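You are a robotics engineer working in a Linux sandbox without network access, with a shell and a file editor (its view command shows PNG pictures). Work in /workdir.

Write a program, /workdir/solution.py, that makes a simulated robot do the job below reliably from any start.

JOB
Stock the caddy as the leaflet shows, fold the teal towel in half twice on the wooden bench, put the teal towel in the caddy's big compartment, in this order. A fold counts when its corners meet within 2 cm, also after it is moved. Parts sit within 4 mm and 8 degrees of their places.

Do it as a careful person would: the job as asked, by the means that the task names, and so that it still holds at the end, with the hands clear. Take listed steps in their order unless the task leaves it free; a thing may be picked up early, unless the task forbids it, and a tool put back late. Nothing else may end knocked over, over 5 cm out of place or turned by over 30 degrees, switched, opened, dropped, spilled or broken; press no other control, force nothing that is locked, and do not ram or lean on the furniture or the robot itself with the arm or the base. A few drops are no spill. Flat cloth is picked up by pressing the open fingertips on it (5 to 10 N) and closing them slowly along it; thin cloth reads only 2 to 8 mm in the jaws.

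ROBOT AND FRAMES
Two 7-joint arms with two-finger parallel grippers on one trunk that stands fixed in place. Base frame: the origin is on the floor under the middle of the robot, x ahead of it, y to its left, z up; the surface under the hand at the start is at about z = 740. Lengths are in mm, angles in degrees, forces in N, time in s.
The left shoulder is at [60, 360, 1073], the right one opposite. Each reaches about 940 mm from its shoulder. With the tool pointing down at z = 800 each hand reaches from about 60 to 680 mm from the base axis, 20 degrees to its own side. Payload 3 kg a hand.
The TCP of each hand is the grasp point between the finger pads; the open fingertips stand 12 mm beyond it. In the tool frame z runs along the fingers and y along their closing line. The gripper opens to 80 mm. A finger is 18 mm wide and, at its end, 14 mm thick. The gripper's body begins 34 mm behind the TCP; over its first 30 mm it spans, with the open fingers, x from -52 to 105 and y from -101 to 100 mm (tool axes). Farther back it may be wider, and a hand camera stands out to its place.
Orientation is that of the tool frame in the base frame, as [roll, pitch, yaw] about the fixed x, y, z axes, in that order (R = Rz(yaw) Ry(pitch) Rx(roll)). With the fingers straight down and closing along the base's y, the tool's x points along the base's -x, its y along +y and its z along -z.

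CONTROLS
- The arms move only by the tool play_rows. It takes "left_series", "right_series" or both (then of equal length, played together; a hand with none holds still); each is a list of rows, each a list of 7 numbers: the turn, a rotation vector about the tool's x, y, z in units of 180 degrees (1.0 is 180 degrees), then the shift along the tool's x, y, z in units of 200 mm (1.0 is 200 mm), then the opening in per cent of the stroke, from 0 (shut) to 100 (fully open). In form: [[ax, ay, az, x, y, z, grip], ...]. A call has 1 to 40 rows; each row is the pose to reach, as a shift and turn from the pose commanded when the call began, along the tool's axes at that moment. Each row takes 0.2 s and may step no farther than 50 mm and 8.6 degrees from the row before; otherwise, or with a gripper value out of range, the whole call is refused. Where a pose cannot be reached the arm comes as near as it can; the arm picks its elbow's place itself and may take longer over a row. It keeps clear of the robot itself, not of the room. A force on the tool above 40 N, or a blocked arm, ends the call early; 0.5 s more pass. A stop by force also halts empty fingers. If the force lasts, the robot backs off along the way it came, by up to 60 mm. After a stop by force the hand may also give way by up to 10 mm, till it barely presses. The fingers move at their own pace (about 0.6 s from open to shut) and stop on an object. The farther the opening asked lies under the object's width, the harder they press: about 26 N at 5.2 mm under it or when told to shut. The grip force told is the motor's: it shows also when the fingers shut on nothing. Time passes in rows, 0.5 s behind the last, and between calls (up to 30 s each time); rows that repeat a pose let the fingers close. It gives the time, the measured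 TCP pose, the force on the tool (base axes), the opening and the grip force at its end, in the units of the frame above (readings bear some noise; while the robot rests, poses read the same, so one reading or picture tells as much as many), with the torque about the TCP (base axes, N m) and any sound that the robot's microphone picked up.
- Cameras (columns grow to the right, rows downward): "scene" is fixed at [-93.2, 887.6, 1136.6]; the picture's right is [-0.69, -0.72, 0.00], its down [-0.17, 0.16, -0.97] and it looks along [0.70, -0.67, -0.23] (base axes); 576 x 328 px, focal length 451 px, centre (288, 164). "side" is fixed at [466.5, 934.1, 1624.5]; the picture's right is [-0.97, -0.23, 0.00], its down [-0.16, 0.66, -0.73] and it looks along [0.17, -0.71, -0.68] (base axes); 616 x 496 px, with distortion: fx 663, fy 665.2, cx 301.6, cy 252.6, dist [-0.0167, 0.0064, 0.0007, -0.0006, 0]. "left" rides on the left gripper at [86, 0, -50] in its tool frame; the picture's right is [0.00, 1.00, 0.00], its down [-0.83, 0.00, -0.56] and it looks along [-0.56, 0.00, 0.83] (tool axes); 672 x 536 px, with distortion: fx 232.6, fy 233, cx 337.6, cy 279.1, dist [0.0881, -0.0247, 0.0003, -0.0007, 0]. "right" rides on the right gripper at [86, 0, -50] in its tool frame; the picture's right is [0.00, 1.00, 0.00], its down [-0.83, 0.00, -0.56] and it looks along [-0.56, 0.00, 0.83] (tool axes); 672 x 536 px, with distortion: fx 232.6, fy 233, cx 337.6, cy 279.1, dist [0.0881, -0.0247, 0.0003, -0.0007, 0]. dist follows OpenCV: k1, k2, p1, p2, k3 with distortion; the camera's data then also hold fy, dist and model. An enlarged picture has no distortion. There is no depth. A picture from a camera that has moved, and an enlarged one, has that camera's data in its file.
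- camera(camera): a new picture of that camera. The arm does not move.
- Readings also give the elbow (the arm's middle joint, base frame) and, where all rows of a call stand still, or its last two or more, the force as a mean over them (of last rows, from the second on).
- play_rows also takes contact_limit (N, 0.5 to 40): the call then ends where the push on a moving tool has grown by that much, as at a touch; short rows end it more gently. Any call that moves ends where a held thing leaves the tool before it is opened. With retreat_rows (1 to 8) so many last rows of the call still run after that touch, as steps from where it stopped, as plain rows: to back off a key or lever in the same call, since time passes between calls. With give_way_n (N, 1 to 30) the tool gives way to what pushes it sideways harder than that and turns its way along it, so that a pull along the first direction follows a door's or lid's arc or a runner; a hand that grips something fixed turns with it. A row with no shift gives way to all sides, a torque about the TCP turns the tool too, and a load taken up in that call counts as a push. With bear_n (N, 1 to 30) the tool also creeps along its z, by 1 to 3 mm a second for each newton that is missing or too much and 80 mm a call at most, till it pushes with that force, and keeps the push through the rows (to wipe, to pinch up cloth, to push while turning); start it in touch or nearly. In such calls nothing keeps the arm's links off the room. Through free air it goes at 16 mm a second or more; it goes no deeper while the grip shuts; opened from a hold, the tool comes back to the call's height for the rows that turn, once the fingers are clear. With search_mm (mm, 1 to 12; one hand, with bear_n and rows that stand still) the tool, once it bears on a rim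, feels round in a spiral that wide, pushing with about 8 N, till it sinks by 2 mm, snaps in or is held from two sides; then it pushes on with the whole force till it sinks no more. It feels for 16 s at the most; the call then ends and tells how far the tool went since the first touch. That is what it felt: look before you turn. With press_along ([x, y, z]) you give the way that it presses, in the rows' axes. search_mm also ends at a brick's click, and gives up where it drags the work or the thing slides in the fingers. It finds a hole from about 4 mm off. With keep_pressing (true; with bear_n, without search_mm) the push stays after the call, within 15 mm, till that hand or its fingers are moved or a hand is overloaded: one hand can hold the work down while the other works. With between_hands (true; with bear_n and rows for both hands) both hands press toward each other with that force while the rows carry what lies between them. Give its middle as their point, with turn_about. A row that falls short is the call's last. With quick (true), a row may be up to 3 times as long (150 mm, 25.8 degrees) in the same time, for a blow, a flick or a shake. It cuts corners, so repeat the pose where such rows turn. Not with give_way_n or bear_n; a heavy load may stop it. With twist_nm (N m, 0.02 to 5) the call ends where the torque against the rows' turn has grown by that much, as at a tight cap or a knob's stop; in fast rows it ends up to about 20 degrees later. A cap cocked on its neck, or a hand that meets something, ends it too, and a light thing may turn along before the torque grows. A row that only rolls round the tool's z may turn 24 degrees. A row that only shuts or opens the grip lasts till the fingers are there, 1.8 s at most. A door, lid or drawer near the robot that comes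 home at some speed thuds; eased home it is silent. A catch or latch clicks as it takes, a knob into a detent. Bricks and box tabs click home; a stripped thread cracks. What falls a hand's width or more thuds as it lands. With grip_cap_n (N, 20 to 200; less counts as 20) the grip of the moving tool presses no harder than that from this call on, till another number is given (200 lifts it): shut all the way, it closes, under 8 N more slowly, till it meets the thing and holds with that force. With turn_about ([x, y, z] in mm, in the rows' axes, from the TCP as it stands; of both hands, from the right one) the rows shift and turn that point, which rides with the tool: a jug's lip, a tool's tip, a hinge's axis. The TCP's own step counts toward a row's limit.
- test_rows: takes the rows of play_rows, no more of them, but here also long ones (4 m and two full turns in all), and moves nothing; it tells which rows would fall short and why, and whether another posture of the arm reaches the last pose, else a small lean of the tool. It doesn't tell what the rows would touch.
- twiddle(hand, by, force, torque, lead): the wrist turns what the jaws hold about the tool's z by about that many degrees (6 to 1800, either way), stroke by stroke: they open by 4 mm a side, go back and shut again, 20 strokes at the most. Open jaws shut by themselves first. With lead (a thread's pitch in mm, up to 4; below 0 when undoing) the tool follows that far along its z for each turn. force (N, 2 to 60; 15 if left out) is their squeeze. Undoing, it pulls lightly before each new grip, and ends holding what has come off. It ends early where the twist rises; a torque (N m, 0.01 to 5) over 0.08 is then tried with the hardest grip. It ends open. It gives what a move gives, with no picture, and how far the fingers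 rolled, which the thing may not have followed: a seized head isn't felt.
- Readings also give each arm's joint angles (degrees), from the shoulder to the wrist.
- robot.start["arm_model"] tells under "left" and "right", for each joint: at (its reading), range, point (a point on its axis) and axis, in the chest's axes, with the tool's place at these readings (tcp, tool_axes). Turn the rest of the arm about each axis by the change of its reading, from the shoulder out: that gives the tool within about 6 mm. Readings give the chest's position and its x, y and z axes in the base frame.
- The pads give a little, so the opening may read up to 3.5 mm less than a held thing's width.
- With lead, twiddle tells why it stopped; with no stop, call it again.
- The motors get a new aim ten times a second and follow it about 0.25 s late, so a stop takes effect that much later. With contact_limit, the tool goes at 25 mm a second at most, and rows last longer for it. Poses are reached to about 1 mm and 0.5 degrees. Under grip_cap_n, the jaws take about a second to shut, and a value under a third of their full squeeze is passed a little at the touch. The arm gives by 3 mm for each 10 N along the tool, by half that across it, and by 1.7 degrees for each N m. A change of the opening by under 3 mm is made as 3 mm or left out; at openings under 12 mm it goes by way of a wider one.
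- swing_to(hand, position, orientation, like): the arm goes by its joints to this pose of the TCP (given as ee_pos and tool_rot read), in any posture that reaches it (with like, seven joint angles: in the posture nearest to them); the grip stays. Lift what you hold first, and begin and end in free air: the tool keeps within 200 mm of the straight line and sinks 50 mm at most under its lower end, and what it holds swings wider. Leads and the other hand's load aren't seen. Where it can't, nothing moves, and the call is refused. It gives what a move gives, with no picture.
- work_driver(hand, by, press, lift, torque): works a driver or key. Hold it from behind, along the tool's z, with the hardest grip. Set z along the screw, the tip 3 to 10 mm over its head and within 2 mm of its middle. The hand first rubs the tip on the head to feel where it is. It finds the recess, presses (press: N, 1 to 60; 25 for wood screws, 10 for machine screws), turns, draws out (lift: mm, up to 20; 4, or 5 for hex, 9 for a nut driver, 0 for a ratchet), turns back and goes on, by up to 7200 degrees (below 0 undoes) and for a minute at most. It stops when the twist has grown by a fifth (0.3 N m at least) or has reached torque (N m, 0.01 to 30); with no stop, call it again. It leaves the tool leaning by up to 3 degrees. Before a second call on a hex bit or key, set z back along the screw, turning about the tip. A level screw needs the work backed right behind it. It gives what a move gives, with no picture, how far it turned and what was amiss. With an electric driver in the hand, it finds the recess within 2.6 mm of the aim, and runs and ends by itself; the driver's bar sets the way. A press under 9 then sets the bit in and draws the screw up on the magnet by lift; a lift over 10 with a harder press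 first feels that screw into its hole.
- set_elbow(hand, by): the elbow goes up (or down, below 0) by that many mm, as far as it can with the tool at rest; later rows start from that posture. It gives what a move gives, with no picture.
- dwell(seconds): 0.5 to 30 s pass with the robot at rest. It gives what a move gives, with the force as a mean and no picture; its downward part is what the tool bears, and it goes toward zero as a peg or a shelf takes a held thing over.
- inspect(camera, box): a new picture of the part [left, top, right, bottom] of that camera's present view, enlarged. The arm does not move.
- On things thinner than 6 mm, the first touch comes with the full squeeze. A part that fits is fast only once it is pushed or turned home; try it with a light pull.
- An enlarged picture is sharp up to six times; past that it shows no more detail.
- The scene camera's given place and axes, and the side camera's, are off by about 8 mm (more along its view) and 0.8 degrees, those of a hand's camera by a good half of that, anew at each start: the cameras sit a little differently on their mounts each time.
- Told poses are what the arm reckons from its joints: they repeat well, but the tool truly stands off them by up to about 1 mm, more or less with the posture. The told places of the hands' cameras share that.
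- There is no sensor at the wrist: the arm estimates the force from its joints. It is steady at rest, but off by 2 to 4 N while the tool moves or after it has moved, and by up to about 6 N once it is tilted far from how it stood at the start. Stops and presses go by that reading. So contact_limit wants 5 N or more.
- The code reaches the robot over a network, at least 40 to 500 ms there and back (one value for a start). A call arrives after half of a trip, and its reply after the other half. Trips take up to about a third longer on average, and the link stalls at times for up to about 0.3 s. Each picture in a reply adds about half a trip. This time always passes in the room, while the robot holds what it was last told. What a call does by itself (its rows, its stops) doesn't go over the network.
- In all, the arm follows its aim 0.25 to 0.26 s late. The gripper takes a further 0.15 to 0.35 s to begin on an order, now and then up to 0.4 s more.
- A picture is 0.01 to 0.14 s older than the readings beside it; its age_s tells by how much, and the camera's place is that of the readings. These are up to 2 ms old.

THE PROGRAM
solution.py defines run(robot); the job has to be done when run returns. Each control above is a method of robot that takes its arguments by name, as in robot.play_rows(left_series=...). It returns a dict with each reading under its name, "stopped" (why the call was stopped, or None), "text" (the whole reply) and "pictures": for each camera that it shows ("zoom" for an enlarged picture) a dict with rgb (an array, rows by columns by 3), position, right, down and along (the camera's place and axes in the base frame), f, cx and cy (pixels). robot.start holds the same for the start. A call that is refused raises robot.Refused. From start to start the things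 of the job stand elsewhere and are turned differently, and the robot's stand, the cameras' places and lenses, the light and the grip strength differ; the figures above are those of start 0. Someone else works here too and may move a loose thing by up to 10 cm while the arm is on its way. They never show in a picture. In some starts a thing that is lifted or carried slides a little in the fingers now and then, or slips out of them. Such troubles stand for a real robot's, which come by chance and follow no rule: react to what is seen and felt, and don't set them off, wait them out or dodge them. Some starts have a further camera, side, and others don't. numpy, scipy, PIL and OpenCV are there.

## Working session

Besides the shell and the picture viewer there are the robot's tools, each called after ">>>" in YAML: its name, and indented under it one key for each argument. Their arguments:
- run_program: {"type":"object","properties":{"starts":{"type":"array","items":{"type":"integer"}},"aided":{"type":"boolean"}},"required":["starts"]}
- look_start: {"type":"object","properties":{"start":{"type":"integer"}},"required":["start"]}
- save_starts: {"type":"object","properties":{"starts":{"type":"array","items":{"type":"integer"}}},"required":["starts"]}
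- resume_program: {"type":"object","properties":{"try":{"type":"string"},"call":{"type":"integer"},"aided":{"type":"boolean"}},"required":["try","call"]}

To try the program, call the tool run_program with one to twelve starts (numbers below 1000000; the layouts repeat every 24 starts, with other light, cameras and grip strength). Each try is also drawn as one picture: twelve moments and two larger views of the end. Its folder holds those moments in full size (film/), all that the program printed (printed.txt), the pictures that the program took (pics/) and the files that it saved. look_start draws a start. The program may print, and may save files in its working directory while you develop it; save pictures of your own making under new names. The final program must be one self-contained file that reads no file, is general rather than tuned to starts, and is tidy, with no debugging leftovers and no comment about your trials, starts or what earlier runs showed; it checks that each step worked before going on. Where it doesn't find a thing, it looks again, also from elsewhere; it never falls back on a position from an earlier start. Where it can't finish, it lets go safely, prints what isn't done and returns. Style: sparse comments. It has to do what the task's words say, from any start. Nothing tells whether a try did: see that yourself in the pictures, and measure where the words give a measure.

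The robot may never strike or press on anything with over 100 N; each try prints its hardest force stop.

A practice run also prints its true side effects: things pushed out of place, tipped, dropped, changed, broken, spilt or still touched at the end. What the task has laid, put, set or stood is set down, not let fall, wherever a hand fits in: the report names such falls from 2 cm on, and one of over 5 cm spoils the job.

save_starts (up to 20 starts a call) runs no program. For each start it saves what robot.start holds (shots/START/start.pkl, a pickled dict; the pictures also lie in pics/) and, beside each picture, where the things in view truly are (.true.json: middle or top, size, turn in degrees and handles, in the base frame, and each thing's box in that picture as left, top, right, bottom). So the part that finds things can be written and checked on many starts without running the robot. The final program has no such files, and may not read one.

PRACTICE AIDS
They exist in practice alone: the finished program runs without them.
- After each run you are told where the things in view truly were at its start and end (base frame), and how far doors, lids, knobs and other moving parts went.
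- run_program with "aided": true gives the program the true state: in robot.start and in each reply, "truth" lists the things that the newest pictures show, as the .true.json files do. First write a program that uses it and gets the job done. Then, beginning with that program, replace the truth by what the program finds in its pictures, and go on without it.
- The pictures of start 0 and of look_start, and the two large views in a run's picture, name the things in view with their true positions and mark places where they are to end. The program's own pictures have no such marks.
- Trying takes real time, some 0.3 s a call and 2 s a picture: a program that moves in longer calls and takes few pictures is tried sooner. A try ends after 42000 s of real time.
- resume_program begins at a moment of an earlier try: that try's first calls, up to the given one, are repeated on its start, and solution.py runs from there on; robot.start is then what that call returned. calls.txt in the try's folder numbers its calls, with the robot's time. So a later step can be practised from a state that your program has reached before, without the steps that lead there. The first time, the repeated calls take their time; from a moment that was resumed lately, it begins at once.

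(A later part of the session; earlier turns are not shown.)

```bash
cd /workdir; awk '$1>=233 && $1<=252' runs/058_start87/log.txt | cut -c1-175 | head -14; echo; awk '$1>=59 && $1<=66' runs/058_start87/log.txt | cut -c1-175 | head -6; sed -n 59,61p runs/058_start87/calls.txt | cut -c1-300; ls runs/058_start87 | head -20 | tr '\n' ' '
```

```text
233 267.6 swing left [-30,-26,-1,148,-0,57,-30] None
235 271.8 before grasp [597,130,790] [1.1,-0.2,0] clarity 30.1 like 10.0
237 276.3 stopped stopped in row 7 (left hand): the force on the tool changed by as much as was asked; the commanded pose now lies on the row's line, as far along as the tool 
238 277.9 holds 11.8 [0.6,0.5,5.7]
240 277.9 test left hand would fall short: row 13 (row 13: the arm is stretched; short by 111.0 mm and 270.0 degrees; another posture o
241 277.9 test left hand would fall short: row 13 (row 13: the arm is stretched; short by 111.0 mm and 270.0 degrees; another posture o
242 277.9 test left hand would fall short: row 13 (row 13: the arm is stretched; short by 112.0 mm and 269.0 degrees; another posture o
243 277.9 test left hand would fall short: row 13 (row 13: the arm is stretched; short by 112.0 mm and 269.0 degrees; another posture o
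244 277.9 test left hand would fall short: row 13 (row 13: the arm is stretched; short by 112.0 mm and 269.0 degrees; another posture o
245 277.9 test left hand would fall short: row 13 (row 13: the arm is stretched; short by 112.0 mm and 269.0 degrees; another posture o
246 277.9 test left hand would fall short: row 13 (row 13: the arm is stretched; short by 102.0 mm and 274.0 degrees; another posture o

 59 114.1   TRUE red [626,199,771] 104 err 1.0 tilt 104.2
 59 114.1 located red from [633,111] at [596,130,790] [3.9,8.9,-2.4] 37.9
 60 114.1 test left hand would fall short: row 7, 8, 9, 10, 11, 12, 13, 14, 15 (row 7: joint 2, 7 at its end (1 is at the shoulder); sh
 61 114.1 test left hand would fall short: row 7, 8, 9, 10, 11, 12, 13, 14, 15 (row 7: joint 2, 7 at its end (1 is at the shoulder); sh
 62 114.1 test left hand would fall short: row 13, 14, 15 (row 13: joint 7 at its end (1 is at the shoulder); short by 2.0 mm and 101.0
 64 114.1 transfer left red -1.2 refused 1 grasp [627,200,774] [-114,-6] 0.0 place [786,-66,759] [-180,-20]
59 114.2 s camera
60 121.7 s test_rows
61 121.8 s test_rows
calls.txt film film.png jaws497.pkl jaws500.pkl jaws545.pkl jaws548.pkl jaws569.pkl jaws588.pkl jaws591.pkl jaws608.pkl jaws611.pkl jaws627.pkl jaws630.pkl jaws672.pkl jaws675.pkl log.txt pics printed.txt solution.py 
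```

```bash
cd /workdir && cat build.sh && wc -l src/*.py && cat src/a_core.py src/b_hands.py
```

```text
#!/bin/bash
# build.sh [probe.py] : src + dev + probe -> solution.py ; build.sh final : src only
if [ "$1" = final ]; then cat src/*.py > solution.py; else cat src/*.py dev.py $1 > solution.py; fi
python3 -m py_compile solution.py
   168 src/a_core.py
   207 src/b_hands.py
   139 src/c_outline.py
   491 src/d_find.py
    87 src/e_room.py
   423 src/f_stock.py
   516 src/g_towel.py
    31 src/h_run.py
  2062 total
"""Stock the caddy as its leaflet shows, fold the teal towel twice and put it into the caddy."""
from copy import copy
from dataclasses import dataclass
from itertools import product, zip_longest

import cv2
import numpy as np
from scipy import ndimage
from scipy.optimize import least_squares
from scipy.spatial.transform import Rotation

LEFT, RIGHT = "left", "right"
SHOULDER = {LEFT: np.array([60.0, 360.0, 1073.0]), RIGHT: np.array([60.0, -360.0, 1073.0])}
BENCH_Z = 740.0
CLEAR_Z, ALOFT_Z = 960.0, 1030.0
OPEN = 80.0
UP = np.array([0.0, 0.0, 1.0])
CAMERA_AT = np.array([86.0, 0.0, -50.0])
CAMERA_LOOKS = np.array([-0.56, 0.0, 0.83])


class Failed(Exception):
    pass


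def note(*words):
    pass


# ---------------------------------------------------------------- geometry

def unit(v):
    v = np.asarray(v, float)
    return v / max(np.linalg.norm(v), 1e-9)


def dist(a, b):
    return float(np.linalg.norm(np.asarray(a, float) - b))


def at(xy, z):
    return np.array([xy[0], xy[1], z], float)


def heading(v):
    return float(np.degrees(np.arctan2(v[1], v[0])))


def toward(angle):
    return np.array([np.cos(np.radians(angle)), np.sin(np.radians(angle))])


def leftward(v):
    return np.array([-v[1], v[0]])


def wrap(angle):
    return (angle + 180.0) % 360.0 - 180.0


def about(axis, angle):
    return Rotation.from_euler(axis, angle, degrees=True).as_matrix()


def turn_between(a, b):
    return float(np.degrees(Rotation.from_matrix(a.T @ b).magnitude()))


def tool(yaw, tilt=0.0):
    """Fingers down, camera on the side away from `yaw`; a tilt swings the fingers toward `yaw`."""
    return about("z", yaw) @ about("y", -tilt) @ np.diag([-1.0, 1.0, -1.0])


# ---------------------------------------------------------------- pictures

class View:
    """A picture with its camera. `mount` corrects the camera's place and turn, in its own axes."""

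    def __init__(self, picture, mount=None):
        self.rgb = np.ascontiguousarray(picture["rgb"][:, :, :3])
        self.told_at = np.array(picture["position"], float)
        axes = np.array([picture["right"], picture["down"], picture["along"]], float).T
        self.told_axes = Rotation.from_matrix(axes).as_matrix()
        self.f = np.array([picture["f"], picture.get("fy", picture["f"])], float)
        self.c = np.array([picture["cx"], picture["cy"]], float) - 0.5
        self.lens = np.array(picture.get("dist", np.zeros(5)), float)
        self.clear, self.known_slopes = np.ones(self.rgb.shape[:2], np.uint8), {}
        self.remount(np.zeros(6) if mount is None else mount)

    def remount(self, mount):
        self.eye = self.told_at + self.told_axes @ mount[:3]
        self.axes = self.told_axes @ Rotation.from_rotvec(mount[3:], degrees=True).as_matrix()

    def seen_from(self, pose):
        """The same picture, with the camera's place told in the tool's axes."""
        view = copy(self)
        view.eye, view.axes = (self.eye - pose.p) @ pose.R, pose.R.T @ self.axes
        return view

    def project(self, points):
        q = (np.asarray(points, float) - self.eye) @ self.axes
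        depth = np.maximum(q[..., 2], 1e-3)
        x, y = q[..., 0] / depth, q[..., 1] / depth
        r2 = np.minimum(x * x + y * y, 4.0)
        k1, k2, p1, p2, k3 = self.lens
        gain = 1 + r2 * (k1 + r2 * (k2 + r2 * k3))
        u = x * gain + 2 * p1 * x * y + p2 * (r2 + 2 * x * x)
        v = y * gain + p1 * (r2 + 2 * y * y) + 2 * p2 * x * y
        return np.stack([u, v], -1) * self.f + self.c

    def shows(self, points, margin=3):
        uv = self.project(points)
        ahead = (np.asarray(points) - self.eye) @ self.axes[:, 2] > 10
        return ahead & ((uv > margin) & (uv < np.array(self.rgb.shape[1::-1]) - margin)).all(-1)

    def rays(self, pixels):
        pixels = np.asarray(pixels, float)
        k = np.array([[self.f[0], 0, self.c[0]], [0, self.f[1], self.c[1]], [0, 0, 1]])
        xy = cv2.undistortPoints(pixels.reshape(-1, 1, 2), k, self.lens).reshape(-1, 2)
        d = np.column_stack([xy, np.ones(len(xy))]) @ self.axes.T
        return (d / np.linalg.norm(d, axis=1, keepdims=True)).reshape(pixels.shape[:-1] + (3,))

    def on_level(self, pixels, z):
        d = self.rays(pixels)
        return self.eye + d * ((z - self.eye[2]) / np.minimum(d[..., 2], -1e-3))[..., None]

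    def slopes(self, blur):
        blur = round(blur, 1)
        if blur not in self.known_slopes:
            soft = cv2.GaussianBlur(self.rgb.astype(np.float32), (0, 0), blur)
            self.known_slopes[blur] = [cv2.Sobel(soft, cv2.CV_32F, k, 1 - k, scale=0.125) * self.clear[..., None] for k in (1, 0)]
        return self.known_slopes[blur]

    def cover(self, points):
        """Leaves the edges within these points' outline out of account."""
        self.known_slopes = {}
        cv2.fillConvexPoly(self.clear, cv2.convexHull(np.clip(self.project(points), -5000, 5000).astype(np.int32)), 0)

    def sample(self, image, points):
        uv = self.project(points).astype(np.float32)
        return cv2.remap(image, uv[..., 0], uv[..., 1], cv2.INTER_LINEAR, borderValue=0)


class Plan:
    """A grid on the bench: rows run along x, columns along y."""

    def __init__(self, low, high, pitch=1.0):
        self.low, self.pitch = np.array(low, float), pitch
        self.xy = np.stack(np.meshgrid(np.arange(low[0], high[0], pitch), np.arange(low[1], high[1], pitch),
                                       indexing="ij"), -1)

    def draw(self, view, image, z):
        return view.sample(image, np.dstack([self.xy, np.full(self.xy.shape[:2], z)]))

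    def outline(self, mask):
        contours, _ = cv2.findContours(mask.astype(np.uint8), cv2.RETR_EXTERNAL, cv2.CHAIN_APPROX_NONE)
        if not contours:
            return None
        line = max(contours, key=cv2.contourArea)[:, 0, ::-1] * self.pitch + self.low
        return line if cv2.contourArea(line.astype(np.float32), True) > 0 else line[::-1]


def tealness(rgb):
    """Above 0.5 where the picture shows the towel."""
    r, g, b = cv2.split(cv2.GaussianBlur(rgb.astype(np.float32), (0, 0), 0.7))
    green = (g - r) / (g + r + 12)
    blue = (b - g) / (b + g + 12)
    return np.clip(np.minimum(green / 0.24, np.minimum((0.17 - blue) / 0.12, (blue + 0.26) / 0.16)), 0, 1)


# ---------------------------------------------------------------- moving

class To:
    """A waypoint; what is left out stays as it was. The grip is the opening in mm."""

    def __init__(self, p=None, R=None, grip=None):
        self.p, self.R, self.grip = None if p is None else np.array(p, float), R, grip

    def after(self, last):
        return To(*(old if new is None else new for new, old in
                    ((self.p, last.p), (self.R, last.R), (self.grip, last.grip))))


TOOL = To(np.zeros(3), np.eye(3))
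PARKED = {LEFT: To((400, 560, 1050), tool(0)), RIGHT: To((400, -560, 1050), tool(0))}
PARKED_POSTURE = {LEFT: [-20, 0, 0, 130, 0, 60, -20], RIGHT: [20, 0, 0, 130, 0, 60, 20]}
SHORT = "out of reach"


def between(a, b, share):
    turn = Rotation.from_matrix(a.R.T @ b.R).as_rotvec() * share
    return To(a.p + (b.p - a.p) * share, a.R @ Rotation.from_rotvec(turn).as_matrix(), b.grip)


def wrist(hand, p, R):
    """Where the wrist stands when it is as near to the shoulder as this pose allows."""
    axis = R[:, 2]
    flange = p - 207 * axis
    back = SHOULDER[hand] - flange
    return flange + 88 * unit(back - axis * (back @ axis))


def slack(hand, p, R):
    """How much farther the arm could stretch."""
    return 712 - dist(wrist(hand, np.asarray(p, float), R), SHOULDER[hand])


def posture(hand, p, R):
    """The easiest posture of the arm at a pose: its room to the joints' ends and to full stretch, and its wrist's place."""
    roll = np.repeat(np.arange(-208, 119, 2.0), 2)
    out = -np.column_stack(toward(roll if hand == LEFT else -roll)) @ R[:, :2].T
    joint = p - 207 * R[:, 2] - 88 * out
    span = np.linalg.norm(joint - SHOULDER[hand], axis=1)
    line = (joint - SHOULDER[hand]) / span[:, None]
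    a, b = line @ R[:, 2], (line * out).sum(1)
    with np.errstate(invalid="ignore"):
        cone = np.arccos((392.8 ** 2 + span ** 2 - 326.6 ** 2) / (2 * 392.8 * span)) + 0.2116
        bend = np.arctan2(b, a) + np.resize([1, -1], len(roll)) * np.arccos(np.cos(cone) / np.hypot(a, b))
        forearm = np.outer(np.cos(bend), R[:, 2]) + np.sin(bend)[:, None] * out
        hinge = np.cross(line, forearm) / np.sin(cone)[:, None]
        twist = np.degrees(np.arccos((hinge * np.cross(out, R[:, 2])).sum(1).clip(-1, 1)))
        swing = np.degrees(np.arccos(((hinge * np.cross(UP, line)).sum(1) / np.hypot(*line.T[:2])).clip(-1, 1)))
    room = np.minimum.reduce([160 - twist, wrap(np.degrees(bend)) + 20, roll + 205, 115 - roll, 60 - swing, 716 - span])
    ease = np.nan_to_num(np.minimum(0.6 * room, 14) - swing / 15 - twist / 120, nan=-99)
    return ease.max(), joint[ease.argmax()]


def bearing(hand, p):
    return heading(p[:2] - SHOULDER[hand][:2])


def yaw_and_tilt(hand, p, R):
    """The angles of `tool` for this pose, the yaw taken within the turn that the wrist has."""
    middle = bearing(hand, p) + (-45 if hand == LEFT else 45)
    yaw = middle + wrap(heading(R[:, 1]) - 90 - middle)
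    return np.array([yaw, np.degrees(np.arctan2(R[:2, 2] @ toward(yaw), -R[2, 2]))])


def route(hand, start, end, height):
    """Waypoints that go up to a clear height, over (drawn in where the arm would be too short) and down.

    The hand turns while it leans least, which keeps the wrist from folding over."""
    a, b = (at(w.p, max(w.p[2], height)) for w in (start, end))
    first, last = (yaw_and_tilt(hand, w.p, w.R) for w in (start, end))
    spare = min(slack(hand, a, start.R), slack(hand, b, end.R))
    path = [To(a, start.R)] * int(a[2] > start.p[2] + 1)
    count = int(max(dist(a, b) / 120, np.abs(last - first).max() / 22)) + 1
    for share in np.arange(1, count) / count:
        yawed = share ** 0.5 if abs(last[1]) > abs(first[1]) else 1 - (1 - share) ** 0.5
        p, R = a + (b - a) * share, tool(*first + (last - first) * (yawed, share))
        while slack(hand, p, R) < min(spare + 120 * min(share, 1 - share), 40):
            p = p - at(toward(bearing(hand, p)), 0) * 4
        path.append(To(p, R))
    return path + [To(b, end.R, end.grip)] + [end] * int(b[2] > end.p[2] + 1)


def viewpoint(hand, target, far, turn=0.0, tilt=-10.0, lowest=CLEAR_Z):
    """A pose whose camera looks at the target, more aslant where the arm is too short."""
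    for lean in np.arange(tilt, 40, 5) if abs(turn) < 120 else np.arange(tilt, -56, -5):
        R = tool(bearing(hand, target) + turn, lean)
        p = target - R @ (far * CAMERA_LOOKS + CAMERA_AT)
        p = p + R @ CAMERA_LOOKS * min(0, (lowest - p[2]) / (R[2] @ CAMERA_LOOKS))
        if slack(hand, p, R) > 25:
            break
    return To(p, R)


class Hands:
    def __init__(self, robot):
        self.robot = robot
        self.read = robot.start if "t" in robot.start else robot.dwell(seconds=0.5)
        self.grip = {h: min(self.width(h), OPEN) if self.width(h) > 12 else 0.0 for h in SHOULDER}
        self.sunk = {h: np.zeros(3) for h in SHOULDER}
        self.mount = {h: np.zeros(6) for h in SHOULDER}

    def p(self, hand):
        return np.array(self.read[hand + "_ee_pos"], float)

    def R(self, hand):
        return about("xyz", self.read[hand + "_tool_rot"])

    def width(self, hand):
        return float(self.read[hand + "_width"])

    def now(self, hand):
        return To(self.p(hand) + self.sunk[hand], self.R(hand), self.grip[hand])

    def look(self, hand):
        return View(self.robot.camera(camera=hand)["pictures"][hand], self.mount[hand])

    def steps(self, paths, step, turn):
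        last = {h: self.now(h) for h in paths}
        steps = {h: [] for h in paths}
        for k in range(max(map(len, paths.values()))):
            aim = {h: (path[k] if k < len(path) else To()).after(last[h]) for h, path in paths.items()}
            n = max(max(dist(aim[h].p, last[h].p) / step, turn_between(aim[h].R, last[h].R) / turn) for h in paths)
            n = max(int(np.ceil(n)), 1)
            for h in paths:
                steps[h] += [between(last[h], aim[h], i / n) for i in range(1, n + 1)]
            last = aim
        return steps

    def rows(self, hand, steps):
        now = self.now(hand)
        return [[float(v) for v in (*Rotation.from_matrix(now.R.T @ s.R).as_rotvec() / np.pi,
                                    *now.R.T @ (s.p - now.p) / 200, s.grip * 100 / OPEN)] for s in steps]

    def move(self, paths, step=42.0, turn=7.5, **options):
        """Plays the hands' waypoints side by side; returns why the move was stopped, or None."""
        steps = self.steps(paths, step, turn)
        total = len(next(iter(steps.values())))
        for first in range(0, total, 38):
            part = {h: s[first:first + 38] for h, s in steps.items()}
            series = {h + "_series": self.rows(h, s) for h, s in part.items()}
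            self.read = self.robot.play_rows(**series, **options)
            for h, s in part.items():
                self.grip[h] = s[-1].grip
                way = self.R(h) @ options.get("press_along", UP)
                self.sunk[h] = way * 0.33 * options.get("bear_n", 0)
            if self.read["stopped"]:
                note("stopped", self.read["stopped"])
                return self.read["stopped"]
            if any(dist(self.p(h), s[-1].p) > 8 or turn_between(self.R(h), s[-1].R) > 5 for h, s in part.items()):
                if not options or first + 38 < total:
                    note("short", *[(h, s[-1].p, self.p(h), self.read[h + "_joint angles"]) for h, s in part.items()][0])
                    return SHORT
        return None

    def can(self, hand, path):
        last, steps = self.now(hand), []
        for waypoint in path:
            last = waypoint.after(last)
            steps.append(last)
        try:
            reply = self.robot.test_rows(**{hand + "_series": self.rows(hand, steps)})["text"]
        except self.robot.Refused:
            return False
        if "every row" not in reply: note("test", reply[:120])
        return "every row is in reach" in reply

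    def go(self, hand, *path, **options):
        return self.move({hand: list(path)}, **options)

    def travel(self, hand, end, height=CLEAR_Z):
        """Goes over everything to a pose; an arm that is wound up or gets stuck starts afresh from its parking place."""
        if self.wound_up(hand) or self.go(hand, *route(hand, self.now(hand), end, height)):
            self.park(hand)
            stop = self.go(hand, *route(hand, self.now(hand), end, height))
            if stop and dist(self.p(hand), end.p) > 40:
                raise Failed(f"the {hand} hand could not go on ({stop})")

    def wound_up(self, hand):
        angles = np.abs(self.read[hand + "_joint angles"])
        return max(angles[0], angles[2]) > 140

    def rise(self, hand, z, **options):
        if self.p(hand)[2] < z:
            return self.go(hand, To(at(self.p(hand), z)), **options)

    def set_grip(self, hand, grip):
        self.go(hand, *[To(grip=grip)] * 3)
        return self.width(hand)

    def swing(self, hand, pose, like):
        """Goes by the joints, high over the bench, into the posture nearest to `like`."""
        self.rise(hand, ALOFT_Z)
        angles = Rotation.from_matrix(pose.R).as_euler("xyz", degrees=True)
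        self.read = self.robot.swing_to(hand=hand, position=pose.p.tolist(), orientation=angles.tolist(), like=like)
        self.sunk[hand] = np.zeros(3)
        note("swing", hand, self.read[hand + "_joint angles"], self.read["stopped"])
        if self.read["stopped"]:
            raise Failed(f"the {hand} hand met something on its way")

    def park(self, hand):
        self.swing(hand, PARKED[hand], PARKED_POSTURE[hand])
```

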